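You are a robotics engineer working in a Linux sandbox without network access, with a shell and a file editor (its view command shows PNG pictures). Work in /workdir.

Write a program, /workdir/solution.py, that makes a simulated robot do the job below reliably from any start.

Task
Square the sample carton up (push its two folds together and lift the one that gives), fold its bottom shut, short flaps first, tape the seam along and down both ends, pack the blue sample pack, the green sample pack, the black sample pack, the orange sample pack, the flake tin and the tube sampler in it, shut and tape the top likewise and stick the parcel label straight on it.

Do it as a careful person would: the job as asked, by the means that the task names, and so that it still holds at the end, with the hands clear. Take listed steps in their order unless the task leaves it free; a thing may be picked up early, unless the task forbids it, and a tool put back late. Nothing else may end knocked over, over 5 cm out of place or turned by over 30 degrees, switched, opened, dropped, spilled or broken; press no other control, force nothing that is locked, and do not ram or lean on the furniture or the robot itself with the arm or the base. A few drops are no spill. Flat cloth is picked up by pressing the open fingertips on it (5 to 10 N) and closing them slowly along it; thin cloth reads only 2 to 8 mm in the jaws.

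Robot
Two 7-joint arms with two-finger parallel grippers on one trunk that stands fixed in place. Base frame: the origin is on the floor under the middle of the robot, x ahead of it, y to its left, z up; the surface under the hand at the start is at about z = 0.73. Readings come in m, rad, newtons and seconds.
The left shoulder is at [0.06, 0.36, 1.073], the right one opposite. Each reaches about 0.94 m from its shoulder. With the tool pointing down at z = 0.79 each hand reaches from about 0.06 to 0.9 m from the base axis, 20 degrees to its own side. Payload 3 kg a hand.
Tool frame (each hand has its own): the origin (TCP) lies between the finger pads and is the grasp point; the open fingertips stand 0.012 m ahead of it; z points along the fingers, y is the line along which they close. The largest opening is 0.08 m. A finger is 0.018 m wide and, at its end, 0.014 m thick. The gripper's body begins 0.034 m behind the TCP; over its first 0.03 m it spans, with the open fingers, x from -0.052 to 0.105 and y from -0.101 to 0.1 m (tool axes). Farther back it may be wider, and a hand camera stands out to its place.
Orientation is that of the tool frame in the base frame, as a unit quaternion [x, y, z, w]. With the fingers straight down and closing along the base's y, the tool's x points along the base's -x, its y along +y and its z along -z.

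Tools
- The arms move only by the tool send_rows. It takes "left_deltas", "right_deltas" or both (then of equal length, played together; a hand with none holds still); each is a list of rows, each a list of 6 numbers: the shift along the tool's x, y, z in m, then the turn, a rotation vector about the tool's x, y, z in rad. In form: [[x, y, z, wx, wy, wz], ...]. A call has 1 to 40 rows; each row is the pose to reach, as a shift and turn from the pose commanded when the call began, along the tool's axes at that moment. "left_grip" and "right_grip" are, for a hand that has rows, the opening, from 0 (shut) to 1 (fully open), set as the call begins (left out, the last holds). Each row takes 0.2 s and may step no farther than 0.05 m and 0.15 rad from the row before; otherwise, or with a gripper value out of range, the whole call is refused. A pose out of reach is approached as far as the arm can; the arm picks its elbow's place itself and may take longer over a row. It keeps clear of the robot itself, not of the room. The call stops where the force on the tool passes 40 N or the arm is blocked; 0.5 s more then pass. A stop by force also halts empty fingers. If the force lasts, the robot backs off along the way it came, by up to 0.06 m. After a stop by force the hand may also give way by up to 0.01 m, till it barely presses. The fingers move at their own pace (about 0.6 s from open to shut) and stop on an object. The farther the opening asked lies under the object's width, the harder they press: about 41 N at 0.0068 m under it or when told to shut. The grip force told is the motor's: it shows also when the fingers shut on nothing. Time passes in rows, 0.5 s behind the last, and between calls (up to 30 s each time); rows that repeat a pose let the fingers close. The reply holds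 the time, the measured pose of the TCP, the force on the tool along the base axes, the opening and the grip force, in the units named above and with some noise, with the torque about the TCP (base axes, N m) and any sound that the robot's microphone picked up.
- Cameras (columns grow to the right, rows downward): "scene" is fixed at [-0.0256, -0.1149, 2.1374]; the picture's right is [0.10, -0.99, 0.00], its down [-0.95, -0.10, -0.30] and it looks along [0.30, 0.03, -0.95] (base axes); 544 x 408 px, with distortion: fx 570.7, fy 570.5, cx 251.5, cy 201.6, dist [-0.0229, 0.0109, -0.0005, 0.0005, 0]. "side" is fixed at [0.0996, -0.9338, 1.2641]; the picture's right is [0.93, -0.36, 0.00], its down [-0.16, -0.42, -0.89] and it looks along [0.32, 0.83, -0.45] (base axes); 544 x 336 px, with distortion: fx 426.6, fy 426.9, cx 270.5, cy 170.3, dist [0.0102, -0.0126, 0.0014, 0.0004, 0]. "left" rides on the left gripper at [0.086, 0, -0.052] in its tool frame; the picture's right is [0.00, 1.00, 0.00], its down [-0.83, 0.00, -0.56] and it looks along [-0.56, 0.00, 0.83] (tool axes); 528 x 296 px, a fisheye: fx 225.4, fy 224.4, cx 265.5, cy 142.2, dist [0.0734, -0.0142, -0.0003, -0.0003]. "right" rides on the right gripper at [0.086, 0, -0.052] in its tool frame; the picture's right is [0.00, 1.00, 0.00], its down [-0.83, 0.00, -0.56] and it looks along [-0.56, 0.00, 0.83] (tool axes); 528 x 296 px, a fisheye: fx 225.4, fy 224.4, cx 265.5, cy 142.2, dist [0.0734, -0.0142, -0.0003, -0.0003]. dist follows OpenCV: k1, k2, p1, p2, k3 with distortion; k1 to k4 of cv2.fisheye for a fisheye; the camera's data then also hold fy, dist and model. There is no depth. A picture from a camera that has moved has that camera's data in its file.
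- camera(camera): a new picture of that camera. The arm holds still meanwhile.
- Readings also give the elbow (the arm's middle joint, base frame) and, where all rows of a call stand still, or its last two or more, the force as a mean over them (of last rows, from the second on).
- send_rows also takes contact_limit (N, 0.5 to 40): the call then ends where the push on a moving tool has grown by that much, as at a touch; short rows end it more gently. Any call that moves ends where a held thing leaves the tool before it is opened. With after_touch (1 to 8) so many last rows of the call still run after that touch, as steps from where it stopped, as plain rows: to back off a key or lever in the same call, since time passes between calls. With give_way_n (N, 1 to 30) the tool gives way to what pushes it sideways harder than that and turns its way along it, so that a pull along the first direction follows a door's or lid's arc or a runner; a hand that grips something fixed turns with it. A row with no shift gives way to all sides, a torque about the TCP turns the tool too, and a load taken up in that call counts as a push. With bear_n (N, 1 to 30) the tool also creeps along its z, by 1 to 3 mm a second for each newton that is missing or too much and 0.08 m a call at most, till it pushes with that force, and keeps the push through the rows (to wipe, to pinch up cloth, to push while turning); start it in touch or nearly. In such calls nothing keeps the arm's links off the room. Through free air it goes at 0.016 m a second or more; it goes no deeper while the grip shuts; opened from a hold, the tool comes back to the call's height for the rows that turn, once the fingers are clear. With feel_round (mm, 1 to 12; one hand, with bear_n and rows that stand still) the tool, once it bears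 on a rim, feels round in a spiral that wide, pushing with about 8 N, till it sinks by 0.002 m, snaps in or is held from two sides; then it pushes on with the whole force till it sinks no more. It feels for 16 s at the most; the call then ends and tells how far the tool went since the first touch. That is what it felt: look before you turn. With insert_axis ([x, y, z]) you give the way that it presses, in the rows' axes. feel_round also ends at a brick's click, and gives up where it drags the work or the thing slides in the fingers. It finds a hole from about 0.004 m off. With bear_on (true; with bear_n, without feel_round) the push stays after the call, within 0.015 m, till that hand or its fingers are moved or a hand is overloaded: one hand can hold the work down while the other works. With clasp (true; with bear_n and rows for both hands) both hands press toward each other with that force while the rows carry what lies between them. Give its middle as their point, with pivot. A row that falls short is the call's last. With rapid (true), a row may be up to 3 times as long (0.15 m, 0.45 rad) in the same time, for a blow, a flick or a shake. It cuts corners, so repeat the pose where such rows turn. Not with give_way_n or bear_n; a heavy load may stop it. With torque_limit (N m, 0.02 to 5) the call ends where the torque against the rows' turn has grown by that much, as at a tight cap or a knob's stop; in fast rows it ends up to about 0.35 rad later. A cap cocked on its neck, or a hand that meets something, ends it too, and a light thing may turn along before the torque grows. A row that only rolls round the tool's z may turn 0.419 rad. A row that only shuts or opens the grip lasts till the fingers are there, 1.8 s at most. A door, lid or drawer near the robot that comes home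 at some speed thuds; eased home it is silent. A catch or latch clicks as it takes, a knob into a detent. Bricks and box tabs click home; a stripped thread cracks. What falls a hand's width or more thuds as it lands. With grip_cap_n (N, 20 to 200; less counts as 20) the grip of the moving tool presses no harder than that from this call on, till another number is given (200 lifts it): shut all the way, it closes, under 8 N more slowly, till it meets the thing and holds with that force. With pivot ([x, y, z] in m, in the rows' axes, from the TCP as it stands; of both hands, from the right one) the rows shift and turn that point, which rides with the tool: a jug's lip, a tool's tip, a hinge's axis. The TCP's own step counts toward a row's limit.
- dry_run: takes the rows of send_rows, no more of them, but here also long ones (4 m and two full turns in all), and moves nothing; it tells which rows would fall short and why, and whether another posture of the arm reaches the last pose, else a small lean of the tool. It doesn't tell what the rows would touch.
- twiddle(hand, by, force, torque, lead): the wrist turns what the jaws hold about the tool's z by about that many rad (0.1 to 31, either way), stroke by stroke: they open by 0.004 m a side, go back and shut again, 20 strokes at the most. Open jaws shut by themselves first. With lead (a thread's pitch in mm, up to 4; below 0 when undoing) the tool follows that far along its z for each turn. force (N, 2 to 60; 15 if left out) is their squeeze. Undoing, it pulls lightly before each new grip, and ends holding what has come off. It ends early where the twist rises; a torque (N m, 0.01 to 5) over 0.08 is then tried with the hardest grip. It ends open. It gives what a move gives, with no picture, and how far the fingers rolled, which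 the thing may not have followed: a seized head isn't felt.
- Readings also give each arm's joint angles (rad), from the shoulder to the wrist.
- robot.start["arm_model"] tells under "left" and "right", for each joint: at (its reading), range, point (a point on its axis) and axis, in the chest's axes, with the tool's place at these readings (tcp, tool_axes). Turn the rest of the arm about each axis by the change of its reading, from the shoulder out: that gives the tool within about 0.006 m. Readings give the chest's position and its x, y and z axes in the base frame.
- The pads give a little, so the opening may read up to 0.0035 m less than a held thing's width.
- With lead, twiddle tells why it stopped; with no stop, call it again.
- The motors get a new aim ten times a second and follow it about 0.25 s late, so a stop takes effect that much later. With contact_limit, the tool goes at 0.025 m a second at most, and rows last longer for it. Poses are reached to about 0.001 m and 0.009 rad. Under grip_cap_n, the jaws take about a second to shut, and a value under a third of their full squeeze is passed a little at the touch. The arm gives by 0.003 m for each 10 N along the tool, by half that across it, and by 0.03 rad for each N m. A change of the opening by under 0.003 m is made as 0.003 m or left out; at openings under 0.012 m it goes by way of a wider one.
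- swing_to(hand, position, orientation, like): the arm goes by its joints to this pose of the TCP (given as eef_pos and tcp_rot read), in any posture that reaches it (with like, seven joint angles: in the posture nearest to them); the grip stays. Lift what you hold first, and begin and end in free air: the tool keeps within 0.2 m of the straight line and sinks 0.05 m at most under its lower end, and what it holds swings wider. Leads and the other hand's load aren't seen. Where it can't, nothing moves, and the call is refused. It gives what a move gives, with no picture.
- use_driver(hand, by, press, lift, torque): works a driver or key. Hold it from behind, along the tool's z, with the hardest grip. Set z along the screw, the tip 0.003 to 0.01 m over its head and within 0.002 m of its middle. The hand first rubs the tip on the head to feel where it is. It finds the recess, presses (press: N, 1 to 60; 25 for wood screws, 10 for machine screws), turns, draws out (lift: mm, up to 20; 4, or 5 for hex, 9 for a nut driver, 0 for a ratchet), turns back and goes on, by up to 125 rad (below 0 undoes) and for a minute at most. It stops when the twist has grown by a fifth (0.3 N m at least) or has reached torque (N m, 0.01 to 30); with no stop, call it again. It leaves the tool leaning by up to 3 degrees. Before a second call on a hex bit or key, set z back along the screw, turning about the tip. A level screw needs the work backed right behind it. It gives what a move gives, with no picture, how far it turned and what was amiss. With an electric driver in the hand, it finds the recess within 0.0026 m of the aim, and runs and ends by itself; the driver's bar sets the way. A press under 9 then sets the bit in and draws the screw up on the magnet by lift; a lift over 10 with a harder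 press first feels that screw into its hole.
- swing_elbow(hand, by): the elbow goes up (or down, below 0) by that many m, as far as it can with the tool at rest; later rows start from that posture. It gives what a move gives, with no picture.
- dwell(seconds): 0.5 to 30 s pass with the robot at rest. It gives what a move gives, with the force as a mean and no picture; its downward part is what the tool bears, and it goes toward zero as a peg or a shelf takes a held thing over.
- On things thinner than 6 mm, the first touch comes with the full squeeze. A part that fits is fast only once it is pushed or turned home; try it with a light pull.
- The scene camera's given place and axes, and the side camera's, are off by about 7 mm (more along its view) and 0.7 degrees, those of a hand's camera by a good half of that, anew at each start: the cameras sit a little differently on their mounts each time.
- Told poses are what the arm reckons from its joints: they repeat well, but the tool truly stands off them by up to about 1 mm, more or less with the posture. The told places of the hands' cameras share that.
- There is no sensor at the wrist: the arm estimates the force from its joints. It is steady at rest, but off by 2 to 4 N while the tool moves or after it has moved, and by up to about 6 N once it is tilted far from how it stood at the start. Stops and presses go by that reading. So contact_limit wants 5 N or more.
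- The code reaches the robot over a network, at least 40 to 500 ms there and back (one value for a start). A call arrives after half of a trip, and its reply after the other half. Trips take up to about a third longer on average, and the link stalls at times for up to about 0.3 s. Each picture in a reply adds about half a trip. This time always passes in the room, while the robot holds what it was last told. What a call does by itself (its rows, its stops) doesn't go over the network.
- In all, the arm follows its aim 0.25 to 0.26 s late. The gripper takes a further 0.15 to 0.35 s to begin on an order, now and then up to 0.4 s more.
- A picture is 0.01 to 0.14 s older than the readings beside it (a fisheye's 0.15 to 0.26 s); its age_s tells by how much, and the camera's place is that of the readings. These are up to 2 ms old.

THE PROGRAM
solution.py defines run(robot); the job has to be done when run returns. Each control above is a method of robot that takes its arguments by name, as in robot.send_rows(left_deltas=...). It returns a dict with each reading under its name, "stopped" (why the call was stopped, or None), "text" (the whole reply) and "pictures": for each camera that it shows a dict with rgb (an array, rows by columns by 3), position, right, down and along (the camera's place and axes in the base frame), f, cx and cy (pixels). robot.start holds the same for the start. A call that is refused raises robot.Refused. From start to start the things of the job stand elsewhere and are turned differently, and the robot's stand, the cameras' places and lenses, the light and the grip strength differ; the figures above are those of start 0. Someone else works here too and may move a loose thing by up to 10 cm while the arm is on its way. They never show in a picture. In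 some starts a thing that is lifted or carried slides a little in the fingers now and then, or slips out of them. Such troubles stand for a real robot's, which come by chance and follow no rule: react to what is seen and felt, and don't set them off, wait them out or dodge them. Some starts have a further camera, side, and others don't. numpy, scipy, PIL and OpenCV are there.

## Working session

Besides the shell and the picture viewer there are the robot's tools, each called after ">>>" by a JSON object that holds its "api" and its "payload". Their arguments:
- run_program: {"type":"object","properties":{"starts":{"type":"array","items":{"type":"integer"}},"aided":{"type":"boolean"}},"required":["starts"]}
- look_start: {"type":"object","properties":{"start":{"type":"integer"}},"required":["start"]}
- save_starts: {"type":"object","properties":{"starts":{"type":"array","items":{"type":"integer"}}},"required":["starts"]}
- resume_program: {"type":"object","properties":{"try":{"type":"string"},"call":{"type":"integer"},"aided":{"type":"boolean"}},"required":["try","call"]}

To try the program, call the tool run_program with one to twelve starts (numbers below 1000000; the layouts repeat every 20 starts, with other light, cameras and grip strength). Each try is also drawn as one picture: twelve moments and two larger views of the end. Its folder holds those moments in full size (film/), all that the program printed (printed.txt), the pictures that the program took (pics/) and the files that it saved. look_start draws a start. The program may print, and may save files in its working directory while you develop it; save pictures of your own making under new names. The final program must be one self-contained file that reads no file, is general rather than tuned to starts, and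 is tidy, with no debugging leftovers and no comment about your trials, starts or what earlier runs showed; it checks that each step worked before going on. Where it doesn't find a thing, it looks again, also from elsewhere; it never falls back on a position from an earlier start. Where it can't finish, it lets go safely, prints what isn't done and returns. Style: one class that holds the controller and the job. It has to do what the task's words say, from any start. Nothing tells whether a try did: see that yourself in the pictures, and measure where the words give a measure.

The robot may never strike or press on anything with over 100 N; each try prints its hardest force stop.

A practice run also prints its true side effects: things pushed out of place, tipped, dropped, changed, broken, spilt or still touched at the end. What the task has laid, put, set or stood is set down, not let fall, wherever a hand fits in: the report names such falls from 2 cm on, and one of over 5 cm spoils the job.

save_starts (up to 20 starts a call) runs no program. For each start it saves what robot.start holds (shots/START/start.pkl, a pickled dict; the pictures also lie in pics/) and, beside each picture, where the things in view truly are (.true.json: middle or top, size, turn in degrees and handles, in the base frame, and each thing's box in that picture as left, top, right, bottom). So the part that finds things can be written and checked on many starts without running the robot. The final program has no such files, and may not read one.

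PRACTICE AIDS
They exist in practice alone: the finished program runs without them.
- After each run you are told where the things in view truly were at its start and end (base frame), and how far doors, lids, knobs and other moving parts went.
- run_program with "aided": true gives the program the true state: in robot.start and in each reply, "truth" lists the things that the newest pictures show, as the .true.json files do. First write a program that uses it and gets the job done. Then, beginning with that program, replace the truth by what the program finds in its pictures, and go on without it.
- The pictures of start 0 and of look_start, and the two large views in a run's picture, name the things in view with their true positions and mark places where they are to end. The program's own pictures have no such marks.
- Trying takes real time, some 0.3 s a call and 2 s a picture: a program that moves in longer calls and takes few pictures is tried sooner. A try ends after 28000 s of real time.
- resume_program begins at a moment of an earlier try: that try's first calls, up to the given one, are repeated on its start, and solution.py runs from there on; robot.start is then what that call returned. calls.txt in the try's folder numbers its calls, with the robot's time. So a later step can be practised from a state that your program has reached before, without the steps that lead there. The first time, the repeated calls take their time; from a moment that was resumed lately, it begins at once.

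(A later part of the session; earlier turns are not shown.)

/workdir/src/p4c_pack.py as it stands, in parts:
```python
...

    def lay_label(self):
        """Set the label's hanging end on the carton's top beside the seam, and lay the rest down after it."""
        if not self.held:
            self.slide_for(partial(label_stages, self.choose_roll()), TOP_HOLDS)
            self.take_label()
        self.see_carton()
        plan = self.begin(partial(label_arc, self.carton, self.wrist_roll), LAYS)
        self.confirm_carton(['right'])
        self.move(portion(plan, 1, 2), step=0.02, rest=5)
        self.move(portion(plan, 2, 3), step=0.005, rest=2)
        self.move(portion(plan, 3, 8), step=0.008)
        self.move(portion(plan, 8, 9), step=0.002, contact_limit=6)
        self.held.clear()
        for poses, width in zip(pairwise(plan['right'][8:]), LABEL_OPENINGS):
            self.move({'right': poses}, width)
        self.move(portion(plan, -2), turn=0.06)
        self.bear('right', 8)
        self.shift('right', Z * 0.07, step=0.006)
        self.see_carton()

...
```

```bash
cd /workdir; for r in 132 136 140 144 145 148 149 158; do echo "== $r"; sed -n '/==== 18/,$p' runs/089_start$r/log.txt | grep -v "^elbow\|^rank\|^carton" | sed 's/pack0.*label=/label=/; s/ r p\[/ [/' | cut -c1-110 | awk '/take_label<lay_label right/{f=1} f' | grep -A1 " lay_label\|bear<lay_label" | grep -v "^--" | paste -s -d' ' | sed 's/#/\n#/g' | sed 's/  */ /g; s/lay_label//' | cut -c1-130 | sed -n '3,7p;11,14p'; done; grep -n "label" runs/089_start127/log.txt | head -3 | cut -c1-250
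```

```text
== 132
#525 1204s  [ 0.4439 -0.022 0.9389] F[ 1.1 -0.2 1.4] o0.0003 T label=[0.43,-0.026,0.89],120.0,75 
#526 1208s  [0.4936 0.0071 0.8767] F[ 0. -1.3 0. ] o0.0003 T c=[0.41,0.092,0.782],30.0,90 in=[0.45,0.022,0.738] label=[0.456,-0.01
#527 1210s  [0.4943 0.0073 0.8651] F[ 0.1 -0.6 1.6] o0.0003 T c=[0.41,0.093,0.782],30.0,90 label=[0.456,-0.011,0.853],120.0,0 
#528 1212s  [0.4885 0.0045 0.8676] F[ 1.4 -0.9 -1.8] o0.0143 T label=[0.456,-0.01,0.853],120.0,0 
#529 1213s  [0.4848 0.0021 0.8686] F[ 0.3 1.4 -1.6] o0.0224 T label=[0.455,-0.011,0.853],120.0,0 
#533 1220s  [ 0.4712 -0.0063 0.8744] F[2.5 1.2 0.7] o0.0564 T label=[0.455,-0.011,0.853],120.0,0 
#534 1223s  [ 0.4647 -0.0095 0.8597] F[ 0.7 -0.8 -2.2] o0.0564 T label=[0.451,-0.013,0.854],120.0,0 
#535 1226s bear< [ 0.4647 -0.0089 0.8563] F[ 1.3 -3. 8.3] o0.0564 T pack0+1=0.061,0.002,0.749,y-0,t0 pack0-1=-0.039,0.002,0.748,y-
#536 1229s  [ 0.4645 -0.0099 0.9232] F[ 2. -1.1 -3.1] o0.0564 T c=[0.41,0.092,0.782],30.0,90 in=[0.451,0.021,0.738] label=[0.467,-
== 136
#416 915s  [ 0.4569 -0.0608 0.9381] F[ 0.6 -0.1 -0.6] o0.0003 T label=[0.441,-0.057,0.889],76.0,70 
#417 919s  [ 0.5123 -0.0746 0.8756] F[ 0.6 -1.6 0.8] o0.0003 T label=[0.471,-0.064,0.858],76.0,14 
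#418 921s  [ 0.5131 -0.0748 0.866 ] F[-0.3 -2.9 4. ] o0.0003 T c=[0.514,0.048,0.782],-14.0,90 in=[0.495,-0.031,0.738] label=[0.472
#419 922s  [ 0.5063 -0.0734 0.8669] F[ 1.7 -1.9 -1.5] o0.0144 T c=[0.514,0.048,0.782],-13.0,90 in=[0.495,-0.032,0.738] 
#420 924s  [ 0.5025 -0.0721 0.8682] F[ 2.3 -1.3 -2.6] o0.0224 
#424 929s  [ 0.4874 -0.0678 0.8747] F[ 2.9 -0.9 -2. ] o0.0563 
#425 932s  [ 0.4807 -0.0669 0.8593] F[ 1.1 -1. -0.4] o0.0563 T label=[0.467,-0.063,0.854],76.0,0 
#426 935s bear< [ 0.4803 -0.0661 0.8562] F[ 0.5 -4. 7.9] o0.0563 T pack0+1=0.061,0.005,0.749,y3,t0 pack0-1=-0.036,0.004,0.748,y1,t
#427 938s  [ 0.4798 -0.0658 0.9227] F[ 1.9 0.2 -2.1] o0.0563 T label=[0.484,-0.067,0.835],76.0,0
== 140
#608 1441s  [ 0.4399 -0.0453 0.9387] F[ 0.4 0.3 -0.2] o0.0004 T label=[0.45,-0.036,0.891],-56.0,75 
#609 1444s  [ 0.3925 -0.0771 0.8768] F[ 0.5 -0.2 -0.4] o0.0004 T c=[0.35,0.04,0.782],34.0,90 in=[0.395,-0.028,0.738] label=[0.426,
#610 1447s  [ 0.3921 -0.0776 0.8661] F[-0.3 0.8 -1.9] o0.0004 stopped in row 6 (right hand): the f T c=[0.35,0.041,0.782],34.0,90 
#611 1448s  [ 0.3973 -0.0743 0.8669] F[ 0.7 0.1 -1. ] o0.0144 T c=[0.35,0.04,0.782],34.0,90 in=[0.396,-0.028,0.738] label=[0.426,-
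#612 1450s  [ 0.4005 -0.0716 0.8687] F[-0.3 0. -1.5] o0.0223 
#616 1456s  [ 0.4133 -0.0627 0.8741] F[ 0.1 -0.7 -0.8] o0.0563 T label=[0.426,-0.053,0.853],-56.0,0 
#617 1459s  [ 0.4199 -0.0593 0.8598] F[-0.5 0.5 0.1] o0.0563 T label=[0.43,-0.051,0.854],-56.0,0 
#618 1462s bear< [ 0.4205 -0.0592 0.856 ] F[-4.4 -1.8 7.7] o0.0556 T in=[0.396,-0.028,0.738] pack0+1=0.056,-0.001,0.749,y-0,t0 pac
#619 1465s  [ 0.4202 -0.0586 0.9227] F[-1.4 0.7 -1.7] o0.0563 T label=[0.415,-0.06,0.835],-56.0,0
== 144
#479 1120s  [ 0.5179 -0.1189 0.9396] F[ 0.9 1.3 -0.2] o0.0004 T label=[0.536,-0.103,0.887],-65.0,46 
#480 1124s  [ 0.4659 -0.1415 0.8771] F[1.7 0.1 0. ] o0.0004 T label=[0.505,-0.118,0.856],-65.0,6 
#481 1125s  [ 0.4654 -0.1414 0.8745] F[1.1 0.1 0.3] o0.0004 stopped in row 4 (right hand): the forc T c=[0.438,-0.018,0.782],24.0,
#482 1126s  [ 0.4721 -0.1401 0.8679] F[ 1.3 -0.1 0.6] o0.0140 T c=[0.446,-0.017,0.782],24.0,90 in=[0.48,-0.091,0.738] label=[0.51,
#483 1128s  [ 0.4757 -0.1387 0.8686] F[0.7 0.6 0.6] o0.0223 
#487 1134s  [ 0.4903 -0.1324 0.8749] F[-0.8 -0.5 2.6] o0.0562 T c=[0.447,-0.016,0.782],25.0,90 in=[0.481,-0.09,0.738] label=[0.511
#488 1136s  [ 0.4971 -0.1288 0.86 ] F[ 0. -1.8 0.3] o0.0562 T c=[0.448,-0.016,0.782],25.0,90 in=[0.482,-0.09,0.738] label=[0.514,-
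#489 1140s bear< [ 0.4969 -0.1289 0.8563] F[-2.6 -2.8 7.9] o0.0554 T c=[0.449,-0.015,0.782],25.0,90 in=[0.483,-0.089,0.738] label=
#490 1143s  [ 0.4974 -0.129 0.923 ] F[ 2. -0.3 -0.7] o0.0562 T label=[0.508,-0.119,0.835],-65.0,0
== 145
#745 1614s  [ 0.3467 -0.0408 0.9394] F[0.1 0.3 1.7] o0.0003 T label=[0.327,-0.051,0.886],122.0,52 
#746 1618s  [ 0.3947 -0.0113 0.8775] F[-0.6 -0.8 1.2] o0.0003 T label=[0.356,-0.033,0.855],122.0,8 
#747 1619s  [ 0.3953 -0.0101 0.8721] F[ 0. -0.3 -0.8] o0.0003 stopped in row 5 (right hand): the f T c=[0.436,-0.133,0.782],-148.0
#748 1620s  [ 0.3907 -0.0143 0.8681] F[ 1.1 -0.8 0.2] o0.0144 T c=[0.43,-0.139,0.782],-147.0,90 in=[0.386,-0.07,0.738] label=[0.35
#749 1621s  [ 0.3877 -0.0167 0.8697] F[1.9 1.7 2.1] o0.0225 T c=[0.431,-0.139,0.782],-148.0,90 in=[0.387,-0.07,0.738] label=[0.354
#753 1627s  [ 0.3728 -0.0257 0.8744] F[ 0.6 0.1 -0.1] o0.0557 
#754 1630s  [ 0.3673 -0.0295 0.861 ] F[2.5 3.2 4.8] o0.0560 T in=[0.388,-0.068,0.738] label=[0.351,-0.037,0.853],122.0,0 
#755 1633s bear< [ 0.3663 -0.03 0.8562] F[ 1.7 2. -0.7] o0.0557 T label=[0.35,-0.037,0.853],122.0,0 
#756 1636s  [ 0.3664 -0.03 0.9252] F[1.4 4.1 0.5] o0.0557 T label=[0.361,-0.03,0.835],122.0,0
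== 148
#486 1131s  [ 0.4847 -0.0921 0.9396] F[2. 0. 0.1] o0.0004 T label=[0.5,-0.083,0.889],-60.0,71 
#487 1134s  [ 0.4348 -0.1196 0.8773] F[ 2. -0.5 1.9] o0.0004 T c=[0.397,0.004,0.782],29.0,90 in=[0.437,-0.067,0.738] label=[0.472,
#488 1137s  [ 0.4353 -0.1202 0.8676] F[ 2.6 0. -0.7] o0.0004 stopped in row 6 (right hand): the f T c=[0.397,0.004,0.782],30.0,90 
#489 1138s  [ 0.4389 -0.117 0.8678] F[ 3.4 -1.2 0.8] o0.0144 T c=[0.398,0.005,0.782],30.0,90 in=[0.439,-0.066,0.738] label=[0.473,
#490 1139s  [ 0.4425 -0.1143 0.8687] F[ 3.5 -1.1 -0.3] o0.0224 
#494 1145s  [ 0.4557 -0.1067 0.874 ] F[ 1.5 1. -0.3] o0.0564 
#495 1148s  [ 0.4629 -0.1029 0.8598] F[ 2. 0.8 -0.7] o0.0564 T label=[0.477,-0.095,0.854],-60.0,0 
#496 1151s bear< [ 0.4634 -0.1031 0.8555] F[-3.3 -1.7 7.5] o0.0556 T pack0+1=0.058,0.003,0.749,y0,t0 pack0-1=-0.031,0.005,0.748,y0
#497 1154s  [ 0.4631 -0.1026 0.9215] F[2. 0.5 0.2] o0.0564 T in=[0.439,-0.065,0.738] label=[0.464,-0.102,0.835],-60.0,0
== 149
#494 1230s  [ 0.5251 -0.0517 0.9383] F[-1.7 1.4 -1.2] o0.0003 T label=[0.512,-0.05,0.89],74.0,74 
#495 1233s  [ 0.5802 -0.068 0.876 ] F[-1.3 -1. -2.4] o0.0003 T c=[0.587,0.052,0.782],-16.0,90 label=[0.54,-0.058,0.858],74.0,17 
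#496 1235s  [ 0.5807 -0.0677 0.865 ] F[ 0.3 1.2 -1.9] o0.0003 T label=[0.54,-0.058,0.853],74.0,0 
#497 1237s  [ 0.5743 -0.0659 0.8662] F[-0.2 -0.7 -1.2] o0.0144 
#498 1238s  [ 0.5707 -0.0646 0.868 ] F[-1. -0.2 -3.8] o0.0224 
#502 1244s  [ 0.5552 -0.0601 0.8738] F[ 0. 0. -3.5] o0.0566 
#503 1248s  [ 0.5484 -0.0588 0.859 ] F[-0.5 0.3 -1.5] o0.0566 T label=[0.535,-0.057,0.854],74.0,0 
#504 1251s bear< [ 0.5488 -0.0588 0.8571] F[-2.8 -2.7 6.9] o0.0563 T pack0+1=0.056,-0.001,0.749,y0,t0 pack0-1=-0.037,-0.003,0.748,
#505 1254s  [ 0.5484 -0.059 0.923 ] F[ 0.5 -1.4 -2.4] o0.0566 T label=[0.551,-0.062,0.835],74.0,0
== 158
#458 965s  [ 0.5335 -0.0388 0.9392] F[0.1 1.2 2. ] o0.0003 T label=[0.515,-0.039,0.888],80.0,55 
#459 968s  [ 0.5888 -0.0485 0.8767] F[0.4 0.7 1.4] o0.0003 T c=[0.582,0.072,0.782],-10.0,90 label=[0.545,-0.045,0.857],80.0,10 
#460 970s  [ 0.5903 -0.0481 0.8691] F[-0.1 1.2 1.2] o0.0003 stopped in row 6 (right hand): the fo T in=[0.569,-0.009,0.738] label=
#461 971s  [ 0.5832 -0.0485 0.8675] F[-0.3 0.8 1.4] o0.0145 T c=[0.578,0.071,0.782],-10.0,90 in=[0.563,-0.01,0.738] label=[0.543,-
#462 972s  [ 0.58 -0.0479 0.869 ] F[0.2 1. 1.2] o0.0224 T label=[0.543,-0.047,0.851],80.0,0 
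#466 977s  [ 0.5635 -0.0452 0.8747] F[ 1.3 -0.4 1.5] o0.0564 T label=[0.543,-0.046,0.852],80.0,0 
#467 980s  [ 0.5569 -0.0442 0.8597] F[0.3 0.6 1.1] o0.0564 T in=[0.564,-0.009,0.738] label=[0.544,-0.046,0.859],80.0,32 
#468 983s bear< [ 0.557 -0.0442 0.8566] F[-1.4 -1. 8. ] o0.0563 T label=[0.545,-0.047,0.858],80.0,30 
#469 986s  [ 0.5558 -0.0439 0.9244] F[0.3 0.6 0. ] o0.0564 T label=[0.553,-0.048,0.835],80.0,0
3:      T c=[0.489,0.108,0.732],-92.0,0 in=[0.445,0.109,0.813] label=[0.508,-0.407,0.805],-93.0,0
19:label [ 0.5058 -0.4055 -2.1608] 0.903 0.612
20:{'board': array([ 0.4423,  0.3513, -0.089 ]), 'gun': array([ 0.4761, -0.2382, -0.0622]), 'label': array([ 0.5058, -0.4055, -2.1608]), 'leaflet': array([ 0.6553,  0.0028, -2.1081])}
```

```bash
cd /workdir; cat dev/pv.py | head -30; cat /tmp/lab.py; python3 dev/pv.py a 1 089_start127:562 089_start127:568 089_start127:584 089_start127:585 089_start127:589 089_start127:555
```

```text
# pv.py out scale RUN:n[:x0,y0,x1,y1] ...
import sys,pickle,cv2,numpy as np
ims=[]; sc=float(sys.argv[2])
for a in sys.argv[3:]:
    p=a.split(':'); s=pickle.load(open('/workdir/runs/%s/shot%03d.pkl'%(p[0],int(p[1])),'rb')); im=s['pic']['rgb'][...,::-1]
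    if len(p)>2: x0,y0,x1,y1=map(int,p[2].split(',')); im=im[y0:y1,x0:x1]
    im=cv2.resize(im,None,fx=sc,fy=sc,interpolation=cv2.INTER_CUBIC); cv2.putText(im,p[0][4:]+':'+p[1],(4,14),0,0.5,(0,255,255),1); ims.append(im)
w=max(i.shape[1] for i in ims); h=max(i.shape[0] for i in ims); n=max(1,min(len(ims),1600//w))
ims=[np.pad(i,((0,h-i.shape[0]),(0,w-i.shape[1]),(0,0))) for i in ims]; ims+=[ims[0]*0]*(-len(ims)%n)
cv2.imwrite('/workdir/v/'+sys.argv[1]+'.png',np.vstack([np.hstack(ims[i:i+n]) for i in range(0,len(ims),n)]))
G=job.lay_label.__func__.__globals__
G['LOW_RIM']=0.0090
x,y,yaw,_=job.carton
mid=vec(x,y,0)+heading(yaw)*0.16; x,y=mid[:2]
job.carton=vec(mid[0],mid[1],wrap(yaw+90,180),90,90,90,90,90,0.0090)
def see(job=job,x=x,y=y):
    job.views=job.look({'left':vec(x,y,TABLE)},(120,90,150),0,0.38)
job.see_carton=see
job.confirm_carton=lambda h: None
job.slide_for=lambda *a,**k: None
job.lay_label()
job.note('RESULT', job.label_on_carton(), job.carton[:3])
job.press_label()
job.note('RESULT', job.label_on_carton(), job.carton[:3])
del job.see_carton, job.confirm_carton, job.slide_for
```

View /workdir/v/a.png

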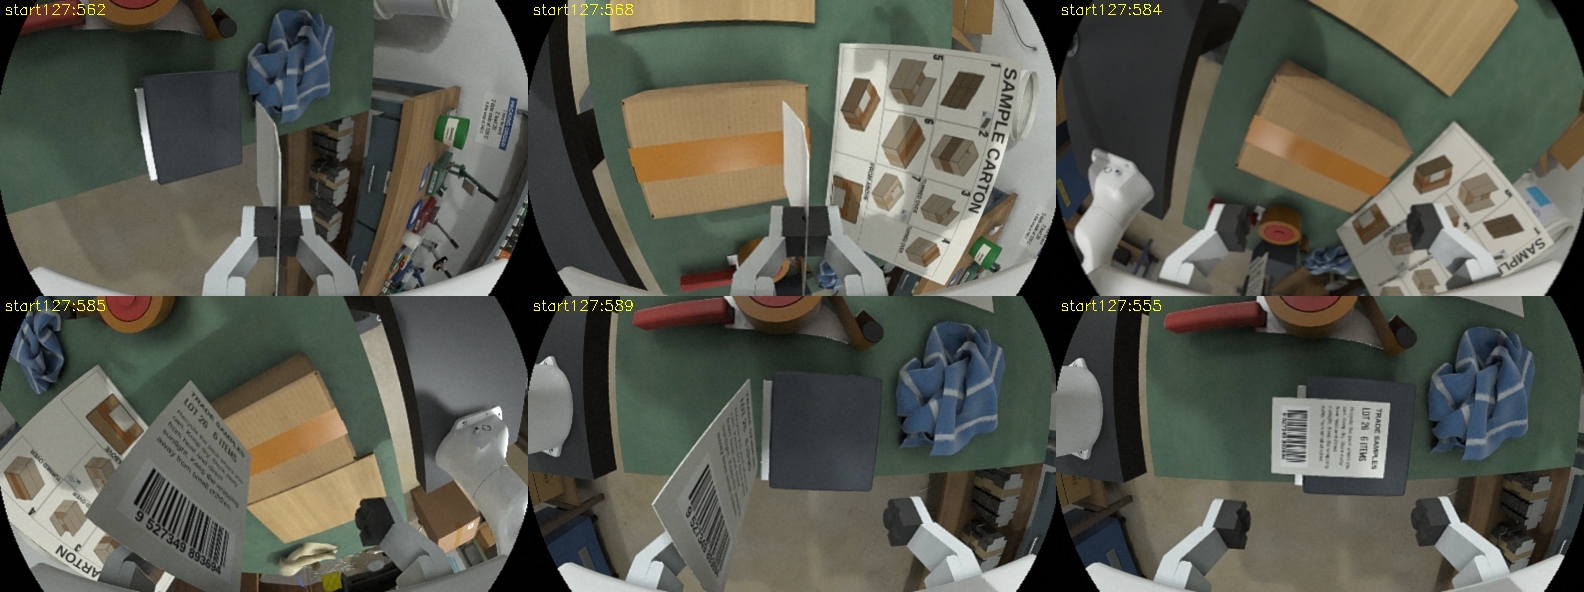

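```bash
cd /workdir; for r in 127 132 136 140 142 144 145 148 149 158; do echo "== $r"; grep -B3 "^TROUBLE\|^NOT WORKED" runs/089_start$r/log.txt | grep -v "^      T\|^rank\|^elbow\|^--" | cut -c1-200; done
```

```text
== 127
#354 730s take_goods<pack  l p[0.3645 0.4273 0.9839] F[-0.5  2.1 -0.9] o0.0554 
#355 731s glide<approach<over_stack  l p[0.3891 0.3222 0.9845] F[-0.5  1.7  0. ] o0.0528 heard: thud / stopped in row 3 (left hand): the held thing left the tool; the commanded pose is now the measure
TROUBLE packing the flake tin stopped in row 3 (left hand): the held thing left the tool; the commanded pose is now the measured one
carton [  0.4687  -0.0306  88.9491  90.5757 -62.5742 -63.3291 -65.2177 -55.1586   0.104 ] 0.388
carton [  0.4661  -0.03    89.0865  90.5077 -58.9679 -59.275  -63.8994 -55.3844   0.104 ] 0.67
flake tin [0.4655 0.0147 2.6901] 0.274 0.435 0.283
NOT WORKED packing the flake tin
#376 766s squeeze<grip_gently<take_goods  l p[0.3759 0.3772 0.7646] F[-1.3  1.2  1.3] o0.0556 
#377 767s take_goods<pack  l p[0.3757 0.377  0.7862] F[-1.   2.  -0.6] o0.0556 
#378 768s take_goods<pack  l p[0.3751 0.3769 0.8616] F[-1.3  1.8  0.6] o0.0524 stopped in row 3 (left hand): the held thing left the tool; the commanded pose is now the measured one
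TROUBLE packing the flake tin stopped in row 3 (left hand): the held thing left the tool; the commanded pose is now the measured one
carton [  0.4689  -0.0308  89.1156  90.8134 -60.1616 -58.7875 -65.9777 -55.3528   0.104 ] 0.505
carton [  0.4668  -0.0308  88.6249  91.1533 -57.7643 -58.179  -64.1895 -54.5224   0.104 ] 0.642
flake tin [0.4673 0.0126 2.79  ] 0.27 0.5 0.293
NOT WORKED packing the flake tin
carton [ 0.4423  0.0662 -0.5706 91.4384 98.8515 90.     93.0983 90.      0.104 ] 0.528 [ 0.4423  0.0662 -0.5706 91.4384 98.8515 90.     93.0983 90.      0.104 ] 0.528
label [0.3825 0.0173 0.3572] 0.168 0.296
NOT WORKED laying the label on
#595 1293s picture<look<take_label right 
label [ 0.3962 -0.4233 41.6529] 0.323 0.365
TROUBLE laying the label on the label was not found
carton [ 0.4423  0.0663 -0.473  91.3402 98.8515 90.     93.9071 90.      0.104 ] 0.534 [ 0.4423  0.0663 -0.473  91.3402 98.8515 90.     93.9071 90.      0.104 ] 0.534
label [0.3824 0.0172 0.4149] 0.157 0.313
NOT WORKED laying the label on
#611 1321s picture<look<take_label right 
label [ 0.3912 -0.4155 44.5973] 0.285 0.392
TROUBLE laying the label on the label was not found
carton [ 0.4423  0.0661 -0.324  91.2632 98.8515 90.     96.1582 90.      0.104 ] 0.558 [ 0.4423  0.0661 -0.324  91.2632 98.8515 90.     96.1582 90.      0.104 ] 0.558
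label [0.3824 0.0173 0.2969] 0.156 0.304
NOT WORKED laying the label on
#626 1349s picture<look<take_label right 
label [ 0.3959 -0.4139 47.0352] 0.321 0.392
TROUBLE laying the label on the label was not found
carton [ 0.4423  0.066  -0.4068 91.3827 98.8515 90.     98.3842 90.      0.104 ] 0.554 [ 0.4423  0.066  -0.4068 91.3827 98.8515 90.     98.3842 90.      0.104 ] 0.554
label [0.3824 0.0174 0.1893] 0.156 0.287
NOT WORKED laying the label on
#641 1376s picture<look<take_label right 
label [ 0.3973 -0.4073 48.5025] 0.296 0.385
TROUBLE laying the label on the label was not found
carton [ 0.4422  0.0661 -0.539  91.4743 98.8515 90.     98.3842 90.      0.104 ] 0.614
label [0.3822 0.0172 0.2775] 0.159 0.313
NOT WORKED laying the label on
== 132
#297 675s take_goods<pack  l p[0.5189 0.2549 0.9823] F[-3.3  0.2  4.1] o0.0548 
#298 677s glide<approach<over_stack  l p[0.4896 0.1024 0.9826] F[-1.1  2.5  0.8] o0.0529 heard: thud / stopped in row 5 (left hand): the held thing left the tool; the commanded pose is now the measure
TROUBLE packing the black sample pack stopped in row 5 (left hand): the held thing left the tool; the commanded pose is now the measured one
#310 699s picture<confirm_carton<over_stack left 
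carton [  0.4488  -0.0286  10.1295  89.7792 -60.2041 -53.2486 -66.9832 -56.7956   0.104 ] 0.7
black sample pack [  0.4971  -0.014  102.5343] 0.45 0.5 0.157
NOT WORKED packing the black sample pack
== 136
== 140
#56 109s overbend<square_up  l p[0.4731 0.0434 0.8961] F[-1.8  1.1  5.5] o0.0641 stopped in row 2 (left hand): the force on the tool passed its limit at 40 N (the readings are from after the stop); th
TROUBLE squaring the carton up stopped in row 2 (left hand): the force on the tool passed its limit at 40 N (the readings are from after the stop); the commanded pose is now the measured one
carton [  0.4694  -0.0509 270.4937  55.2027] 0.789
carton [  0.4698  -0.0514 270.6145  67.2132] 0.468 [  0.4698  -0.0514 270.6092  67.219 ] 0.468
carton [  0.4711  -0.0518 270.2238  85.6046] 0.304 [  0.4707  -0.052  270.3059  93.4192] 0.213
NOT WORKED squaring the carton up
#85 168s overbend<square_up  l p[ 0.473  -0.0086  0.8964] F[ 1.2 -2.4  1.3] o0.0641 stopped in row 2 (left hand): the force on the tool passed its limit at 40 N (the readings are from after the stop);
TROUBLE squaring the carton up stopped in row 2 (left hand): the force on the tool passed its limit at 40 N (the readings are from after the stop); the commanded pose is now the measured one
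carton [  0.4726  -0.09   270.9794  56.8491] 0.783
carton [  0.4726  -0.09   270.9793  56.8608] 0.783
carton [  0.4733  -0.0907 271.0967  74.0894] 0.351 [  0.4501  -0.1153 271.5379  81.9689] 0.298
NOT WORKED squaring the carton up
gun [ 0.3996 -0.3379  4.236 ] 0.836 0.93
#509 1198s close_on_gun<take_gun<tape_seam  r p[ 0.3404 -0.3707  0.8233] F[ 0.8  0.2 -0.7] o0.0479 right hand out of reach, approached as far as the arm can: row 7 (row 7: the arm would meet the robot
TROUBLE taping the top a pose was out of reach
#518 1218s picture<look<see_carton left 
#519 1218s picture<look<see_carton right 
carton [ 0.3918 -0.0277 34.2585 88.5928 51.0054 85.     50.7199 87.6562  0.104 ] 0.587 [ 0.3918 -0.0277 34.2585 88.5928 51.0054 85.     50.7199 87.6562  0.104 ] 0.587
NOT WORKED taping the top
== 142
#32 51s square_up  l p[0.4305 0.1211 0.7686] F[ 0.  -1.4  0.3] o0.0640 r p[ 0.3589 -0.2891  0.7719] F[-0.5  0.4  0. ] o0.0000 
#33 53s square_up  l p[0.4309 0.1208 0.7479] F[-1.6  1.5  0.6] o0.0640 r p[ 0.359  -0.289   0.7509] F[-1.1 -0.2  0.2] o0.0000 stopped in row 4 (left hand): the force on the tool changed by as much as 
TROUBLE squaring the carton up something lies beside a fold
#42 75s picture<look<see_carton left 
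#43 75s picture<look<see_carton right 
carton [  0.4094  -0.006  260.4218   1.9996] 0.891
NOT WORKED squaring the carton up
#52 98s bear<square_up  r p[ 0.3821 -0.1702  0.8527] F[-1.4 -3.   0.9] o0.0000 stopped in row 3 (right hand): the force on the tool passed its limit at 40 N (the readings are from after the stop); the
TROUBLE squaring the carton up stopped in row 3 (right hand): the force on the tool passed its limit at 40 N (the readings are from after the stop); the commanded pose is now the measured one
#62 118s picture<look<see_carton right 
carton [  0.4185  -0.0012 260.6389  42.9394] 0.705
carton [  0.4198  -0.0007 261.8347   2.    ] 0.283 [  0.4277   0.0531 261.8202   2.    ] 0.284
NOT WORKED squaring the carton up
#96 190s square_up  l p[0.3869 0.1229 0.7678] F[-1.1  0.7  1.3] o0.0640 r p[ 0.3505 -0.2913  0.7718] F[ 1.2 -0.1  0. ] o0.0000 
#97 192s square_up  l p[0.3874 0.123  0.7486] F[-1.   1.1  2.6] o0.0640 r p[ 0.3509 -0.2911  0.7515] F[-0.5 -0.9  0.6] o0.0000 stopped in row 4 (left hand): the force on the tool changed by as much as
TROUBLE squaring the carton up something lies beside a fold
#105 214s picture<look<see_carton left 
#106 214s picture<look<see_carton right 
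carton [  0.3772  -0.0052 265.1154   2.0004] 0.764
NOT WORKED squaring the carton up
carton [  0.3784  -0.0056 266.2182   2.0002] 0.6
#110 222s square_up  l p[0.3888 0.1231 0.7687] F[-1.7 -0.7  1.2] o0.0640 r p[ 0.3495 -0.2912  0.7724] F[-0.3  0.6  0.4] o0.0000 
#111 224s square_up  l p[0.3888 0.123  0.7483] F[-0.8 -0.3  1.3] o0.0640 r p[ 0.3492 -0.2911  0.752 ] F[-0.8  0.8  0.4] o0.0000 stopped in row 4 (left hand): the force on the tool changed by as much a
TROUBLE squaring the carton up something lies beside a fold
#119 245s picture<look<see_carton left 
#120 245s picture<look<see_carton right 
carton [  0.3774  -0.0047 265.0265   2.0005] 0.766
NOT WORKED squaring the carton up
#151 326s picture<confirm_carton<stand_up right 
carton [  0.3753  -0.0645 265.3034  95.3428] 0.413
carton [  0.3878  -0.0624 265.9313  93.738 ] 0.854
TROUBLE standing it up the carton has been moved
carton [  0.3714  -0.0647 265.4801  80.296 ] 0.416 [  0.3675  -0.062  266.9381  40.8253] 0.208
carton [  0.3714  -0.0627 265.5243  79.5015] 0.375 [  0.3715  -0.0626 265.5071  79.4389] 0.387
carton [  0.3724  -0.0645 265.1691  93.1148] 0.543 [  0.3724  -0.0645 265.1937  93.1133] 0.55
NOT WORKED standing it up
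#288 661s roll<tape_seam  r p[ 0.2224 -0.1601  1.0611] F[ 2.3 -0.8 -1.4] o0.0220 g22 M[ 0.5  -0.09  0.09] the right forearm leant on something, up to 8 N / heard: rip / stopped in row 18 (right hand):
TROUBLE taping the bottom stopped in row 18 (right hand): the force on the tool passed its limit at 40 N (the readings are from after the stop); the commanded pose is now the measured one
#307 704s picture<look<see_carton right 
carton [ 0.4359 -0.0424 31.0864 88.3378 94.1493 90.     95.1987 90.      0.1815] 0.625
carton [ 0.4361 -0.0428 31.199  88.0475 53.1427 82.4699 57.6571 87.8621  0.1815] 0.65
NOT WORKED taping the bottom
#709 1607s roll<tape_seam  r p[0.2257 0.0457 0.9987] F[ 2.1  0.5 10.6] o0.0231 g22 M[ 0.49 -0.13 -0.67] right hand out of reach, approached as far as the arm can: row 3 (row 3: joint 5 at its end (1 i
#710 1608s roll<tape_seam  r p[0.2246 0.0454 0.9979] F[2.9 0.  8.7] o0.0231 g22 M[ 0.48 -0.13 -0.77] right hand out of reach, approached as far as the arm can: row 1 (row 1: joint 5 at its end (1 is a
#711 1609s roll<tape_seam  r p[0.2238 0.0457 0.9974] F[2.8 0.6 9.2] o0.0231 g22 M[ 0.5  -0.08 -0.7 ] right hand out of reach, approached as far as the arm can: row 1 (row 1: joint 5 at its end (1 is a
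TROUBLE taping the top a pose was out of reach
== 144
== 145
#515 1126s roll<tape_seam  l p[ 0.4772 -0.0631  0.849 ] F[-6.1  5.  21.8] o0.0251 r p[ 0.2235 -0.192   0.9862] F[ 0.3 -2.7  4.4] o0.0223 g31 M[-0.38 -0.18 -0.71] right hand out of reach, approached as
#516 1126s roll<tape_seam  l p[ 0.4772 -0.0631  0.849 ] F[-5.9  5.  21.7] o0.0251 r p[ 0.2235 -0.192   0.9862] F[ 0.3 -3.   4.3] o0.0223 g31 M[-0.39 -0.2  -0.7 ] right hand out of reach, approached as
#517 1127s roll<tape_seam  l p[ 0.4772 -0.0631  0.849 ] F[-6.   5.  21.7] o0.0251 r p[ 0.2235 -0.192   0.9862] F[ 0.1 -2.9  4.4] o0.0223 g31 M[-0.39 -0.21 -0.69] right hand out of reach, approached as
TROUBLE taping the top a pose was out of reach
#534 1164s picture<look<see_carton right 
carton [ 0.4204 -0.1211 20.0483 89.8255 90.5207 90.     90.     90.      0.104 ] 0.537 [ 0.4204 -0.1211 20.0483 89.8255 90.5207 90.     90.     90.      0.104 ] 0.537
carton [ 0.4206 -0.1215 20.1846 89.7193 88.0398 88.247  86.6234 87.8487  0.104 ] 0.567 [ 0.4206 -0.1215 20.1846 89.7193 88.0398 88.247  86.6234 87.8487  0.104 ] 0.567
NOT WORKED taping the top
#705 1528s roll<tape_seam  l p[ 0.4376 -0.0012  0.8492] F[-6.8  2.8 22.9] o0.0244 r p[ 0.2045 -0.1779  0.9298] F[-6.  -8.  -0.9] o0.0234 g31 M[-0.48 -0.34  0.46] heard: snap
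#706 1529s roll<tape_seam  l p[ 0.4377 -0.0012  0.8492] F[-5.8  2.3 21.8] o0.0244 r p[ 0.1853 -0.1899  0.9317] F[ 0.7 -2.7 -6.9] o0.0234 g31 M[-0.54  0.21  0.2 ] 
#707 1530s roll<tape_seam  l p[ 0.4377 -0.0012  0.8492] F[-4.3  2.7 21.7] o0.0244 r p[ 0.1916 -0.187   0.9882] F[ 9.2  2.9 -9.9] o0.0230 g31 M[-0.36  0.07  0.88] right hand out of reach, approached as
TROUBLE taping the top a pose was out of reach
== 148
#375 863s fold_top  l p[ 0.4414 -0.0454  0.8523] F[-2.   0.7  5.8] o0.0480 stopped in row 25 (left hand): the force on the tool passed its limit at 40 N (the readings are from after the stop); the com
TROUBLE shutting the top stopped in row 25 (left hand): the force on the tool passed its limit at 40 N (the readings are from after the stop); the commanded pose is now the measured one
== 149
#18 39s bear<square_up  r p[ 0.6246 -0.1212  0.8592] F[-0.7 -3.1  1.8] o0.0099 stopped in row 8 (right hand): the force on the tool passed its limit at 40 N (the readings are from after the stop); the
TROUBLE squaring the carton up stopped in row 8 (right hand): the force on the tool passed its limit at 40 N (the readings are from after the stop); the commanded pose is now the measured one
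#27 60s picture<look<see_carton right 
carton [  0.6245   0.069  268.9897  39.5975] 0.789
carton [  0.614    0.0475 269.4659   2.0009] 0.155 [  0.615    0.1184 269.4189   2.0009] 0.286
NOT WORKED squaring the carton up
#388 966s take_gun<tape_seam  r p[ 0.6406 -0.2842  0.8076] F[-1.5 -0.5 -7.5] o0.0221 g22 M[-0.09  0.21  0.14] 
#389 968s take_gun<tape_seam  r p[ 0.6406 -0.2841  0.9   ] F[ 0.   0.2 -1.7] o0.0000 g17 M[-0.19  0.28  0.14] stopped in row 4 (right hand): the held thing left the tool; the commanded pose is now the
TROUBLE taping the top stopped in row 4 (right hand): the held thing left the tool; the commanded pose is now the measured one
#411 1017s picture<look<see_carton left 
#412 1017s picture<look<see_carton right 
carton [  0.5632  -0.0252 -16.5385  91.0996  49.5857  87.8824  51.1337  88.2894   0.104 ] 0.592 [  0.5632  -0.0252 -16.5385  91.0996  49.5857  87.8824  51.1337  88.2894   0.104 ] 0.592
NOT WORKED taping the top
== 158
#18 30s bear<square_up  r p[ 0.5828 -0.0636  0.8623] F[-5.1 -6.  24.5] o0.0000 
TROUBLE squaring the carton up the carton was not under the hand
#27 48s picture<look<see_carton right 
carton [  0.578    0.1213 271.0883  40.5851] 0.813
carton [  0.5665   0.1205 270.6798   2.0006] 0.279 [  0.5683   0.1213 270.2819   2.0006] 0.243
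NOT WORKED squaring the carton up
```

```bash
cd /workdir; sed -n 110,320p src/p4_job.py
```

```text
            if share < 0.7 and len(self.carton) < RIM:
                rivals += [np.r_[self.carton[:3], corner] for corner in range(10, 100, 20)]
            for guess in rivals:
                other, rival = self.fit_carton(self.views, guess)
                values, share = (other, rival) if rival > share + 0.05 else (values, share)
            if share > 0.45:
                self.carton = self.former = values
                return
        raise RuntimeError('the carton was not found')

    def confirm_carton(self, hands):
        """Just before the hands come down: a look from where they are, in case the carton has been moved.

        From so near it is easily mistaken, so after an alarm the look from farther off has the last word.
        """
        self.views = [self.picture(hand) for hand in hands]
        values, share = self.fit_carton(self.views, self.carton, loose=0.03)
        if share < 0.7:
            other, rival = self.fit_carton(self.views, self.carton)
            if rival > max(0.5, share + 0.15):
                values, share = other, rival
        moved = np.linalg.norm(values[:2] - self.carton[:2]) > 0.012
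        self.alarmed = moved and not self.alarmed
        if self.alarmed:
            self.expect(slice(3), values[:3])
            raise RuntimeError('the carton has been moved')
        return values if share > 0.6 and not moved else self.carton

    # ------------------------------------------------------------------ setting the carton up

    def make_room(self):
        """Slide the lying carton, if need be, till the hands fit in at both folds. Tells which hand pushes, and its tilt."""
        def gap(lying, points):
            return self.clearance(placed(points, lying)).min()

        def best(places, enough, least):
            return self.rank(lambda *variant: {hand: way[:1] + way[2:-3:4] + way[-3:] for hand, way in squaring_plan(*variant).items()},
                             product(places, HANDS[::-1], (12, -12)), enough, least)[0]

        for least in (0.2, 0.2, 0, -0.3):
            if gap(self.carton, FINGER_ROOM[:9 if self.carton[CORNER] > 20 else None]) > 0.001:
                with suppress(OutOfReach):
                    return best([self.carton], 0.25, least)[1:]
            places = [slid(np.r_[self.carton[:3], 2], *slide) for slide in SLIDES]
            self.drag(best([place for place in places if gap(place, FLAT_ROOM) > 0.003], 0.5, -0.5)[0])
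        raise RuntimeError('there is no room at the folds')

    def drag(self, goal):
        """Press the carton flat with both hands and slide it to the goal."""
        plan = self.begin(partial(drag_plan, self.carton, goal), zip(range(0, 360, 90)), 0.048)
        self.confirm_carton(HANDS)
        self.expect(slice(3), goal[:3])
        self.move(portion(plan, 1, 2), step=0.02)
        for hand in HANDS:
            self.bear(hand, 8)
        self.move({hand: [shifted(pose, self.aim[hand][0] - way[1][0]) for pose in way[2:-1]] for hand, way in plan.items()},
                  step=0.006, turn=0.04, rest=1)
        self.move(portion(plan, -1), step=0.015)
        self.see_carton()

    def square_up(self):
        """Push the folds together, lift the one that gives, and bend the creases on till the carton stays square."""
        pusher, tilt = self.make_room()
        stop, along, plan = OTHER[pusher], heading(self.carton[2]), squaring_plan(self.carton, pusher, tilt)
        self.approach(plan, {pusher: 0, stop: 0.064})
        self.confirm_carton(HANDS)
        self.move(portion(plan, 1, 2), rest=1)
        if self.move(portion(plan, 2, 3), step=0.006, contact_limit=7):
            raise RuntimeError('something lies beside a fold')
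        self.expect(CORNER, 40)
        self.move(portion(plan, 3, 4), step=0.004, rest=1)
        self.move(portion(plan, 4, -2), step=0.008)
        self.move({pusher: plan[pusher][-2:-1]}, step=0.002, contact_limit=18)
        self.bear(pusher, 24)
        top = plan[stop][-2]
        self.move({stop: [shifted(self.aim[stop], Z * height - along * 0.011) for height in (0.004, 0.03)]}, step=0.01)
        self.move({stop: [shifted(top, Z * 0.03 - along * back) for back in (0.19, 0)]})
        self.move({stop: [shifted(top, Z * 0.003)]}, 0 if round(along[0]) else None, 0.006)
        self.bear(stop, 14)
        self.move({pusher: [shifted(self.aim[pusher], Z * 0.01 + along * 0.01), plan[pusher][-1]]})
        self.carton[:2] = (top[0] + along * 0.017)[:2]
        self.overbend(stop)

    def overbend(self, hand):
        """With the fingertips on the upper wall, bend the carton on as far as it goes, and let it spring back."""
        def pose(angle, lift):
            return shifted(start, upright @ (heading(angle) - heading(99)) * WIDTH + Z * lift)

        start, upright, eased = self.aim[hand], np.column_stack([heading(self.carton[2]), Z, 0 * Z]), 0.003
        self.expect(CORNER, 90)
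        self.move({hand: [pose(106, 0.0015), pose(113, eased)]}, step=0.008)
        for angle in (117, 121, 125, 129, 138):
            eased += max(self.force(hand)[2] - 23, 0) * 0.0003
            self.move({hand: [pose(angle, eased)]}, step=0.008)
        self.call('dwell', seconds=10)
        self.move({hand: [pose(angle, eased + lift) for angle, lift in ((128, 0.001), (120, 0.002), (110, 0.004), (100, 0.007), (100, 0.057))]}, step=0.01)
        self.see_carton()

    def stand_up(self):
        """Stand the squared carton on its top flaps, where its bottom flaps are within reach."""
        best = self.rank(lambda *pinch: portion(stand_up_plan(self.carton, self.carton, *pinch), 0, 5), PINCHES, 0.6)
        pinches = [(*pinch, flip) for pinch in best for flip in (180, 0)]
        goal = self.choose_place(partial(self.rate_places, partial(bottom_stages, self.carton, pinches)), vec(*self.carton[:2], 20), self.off_gun)
        (hand, way), = self.begin(partial(stand_up_plan, self.carton, goal), pinches, 0.032).items()
        self.confirm_carton([hand])
        self.move({hand: way[1:2]})
        self.move({hand: way[2:3]}, step=0.015, rest=1)
        if self.squeeze(hand, 0) < 0.001:
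            raise RuntimeError('the flap was not caught')
        self.carton = vec(*goal, 90, 0, 0, 0, 0, HIGH_RIM)
        self.carry({hand: way[2:-1]}, step=0.025, turn=0.1)
        self.move({hand: way[-1:]}, step=0.008, rest=1)
        self.squeeze(hand, 0.032)
        self.shift(hand, -self.aim[hand][1][:, 2] * 0.05)
        self.see_carton()

    # ------------------------------------------------------------------ folding

    def work(self, works, seconds=0.5, angle=None, goal=None, slow=0.008):
        """Both hands do one of the works astride the carton and stay so long. The flaps should then rest at the angle.

        With a goal, the hands slide the carton there before they leave.
        """
        places = [self.carton[:3].copy()] if goal is None else slide_places(self.carton, goal)
        build = partial(work_plan, self.carton[RIM], places)
        flaps, opening, points, leave = work = self.rank(build, product(works, (0, 180)), 0.3)[0][0] if works[1:] else works[0]
        plan = self.begin(partial(build, work), zip((0, 180)), opening)
        self.confirm_carton(HANDS)
        self.expect(flaps, angle or self.carton[flaps])
        for first, last, step in ((1, 2, 0.02), (2, 6, 0.008), (6, 8, slow), (8, None, 0.008)):
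            self.move(portion(portion(plan, 0, len(points)), first, last), step=step)
        self.call('dwell', seconds=seconds)
        self.carton[:3] = places[-1]
        self.move(portion(plan, len(points), -len(leave)), step=0.008, turn=0.05, rest=1)
        self.move(portion(plan, -len(leave)), step=0.025)
        self.see_carton()

    def face_carton(self):
        """Count the carton's turn from the end that is now the far one. Tells whether the ends have changed places."""
        swapped = abs(wrap(self.carton[2] - 40)) > 90
        self.carton[2] = wrap(self.carton[2] - 40, 180) + 40
        if swapped and len(self.untaped & ENDS) == 1:
            self.untaped ^= ENDS
        return swapped

    def slide_for(self, stages, holds, margin=lambda place: 1, laden=False):
        """Slide the standing carton by one of the holds to where the stages are within reach, unless it is about as well off here."""
        def slide(place):
            yield work_plans(self.carton[RIM], slide_places(here, place), *holds)

        def rate(places, bar):
            room = self.rate_places(stages, places, bar, laden)
            room[room > bar] = np.minimum(room[room > bar], self.rate_places(slide, places[room > bar]) + 0.2)
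            return room

        for slides in range(4):
            self.face_carton()
            here = self.carton[:3].copy()
            room = self.rate_places(stages, [here], laden=laden)[0] + 0.15 * (1 + slides) if margin(here) > -0.015 else -1
            goal = self.choose_place(rate, here, margin, here, room)
            if goal is here and room > -0.5:
                return
            if goal is not here:
                self.work(holds, goal=goal)
        raise RuntimeError('the carton did not come within reach')

    def bend_flaps(self, work, seconds, angle, slow=0.008):
        """Do a work on the flaps while the long ones are spread."""
        self.slide_for(partial(work_stages, self.carton[RIM], [work]), OPEN_HOLDS)
        self.work([work], seconds, angle, slow=slow)

    def spread_long_flaps(self):
        self.work([SPREAD_LONG], 1, -58)

    def spread_short_flaps(self):
        self.bend_flaps(SPREAD_SHORT, 1, -58)

    def fold_short_flaps(self):
        """Bend the short flaps of the empty carton in so far that they stay down."""
        self.bend_flaps(FOLD_SHORT, 10, 80)

    def fold_long_flaps(self):
        """Where the long flaps meet the edges of the short ones, these slip down only if they are given time."""
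        self.bend_flaps(FOLD_LONG, 10, 45, 0.00035)

    def fold_top(self):
        """Fold the short flaps in, and hold them down on the goods while the long ones go over them."""
        self.things['board'] = flat_blocks(TABLE, BOARD)(*self.places['board'])
        if self.carton[LONG].max() > 25:
            return self.work([FOLD_LONG], 10, 45, slow=0.00035)
        if self.carton[SHORT].max() > 0:
            self.spread_long_flaps()
        self.slide_for(top_stages, OPEN_HOLDS)
        rim, along, across = self.carton_axes()
        end, side, holder = self.rank(partial(folding_plan, rim, along, across), FOLDS)[0]
        self.approach(folding_plan(rim, along, across, end, side, holder), 0.048)
        self.confirm_carton(HANDS)
        plan = short_flap_plan(rim, along, end, holder)
        self.move(portion(plan, 1, 2), step=0.02)
        self.move(portion(plan, 2), step=0.008)
        self.carton[SHORT] = 55
        self.call('dwell', seconds=8)
        self.expect(slice(4, 8), (45, 85, 45, 85))
        for hand, way, grip, step, force in long_flap_stages(rim, along, across, end, side, holder):
            self.move({hand: way}, grip, step)
            if force:
                self.bear(hand, force)
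        self.call('dwell', seconds=10)
        self.move(astride(rim, across * side * OUTWARD[holder][1], FOLD_LONG[3]), step=0.02)
        self.see_carton()
```

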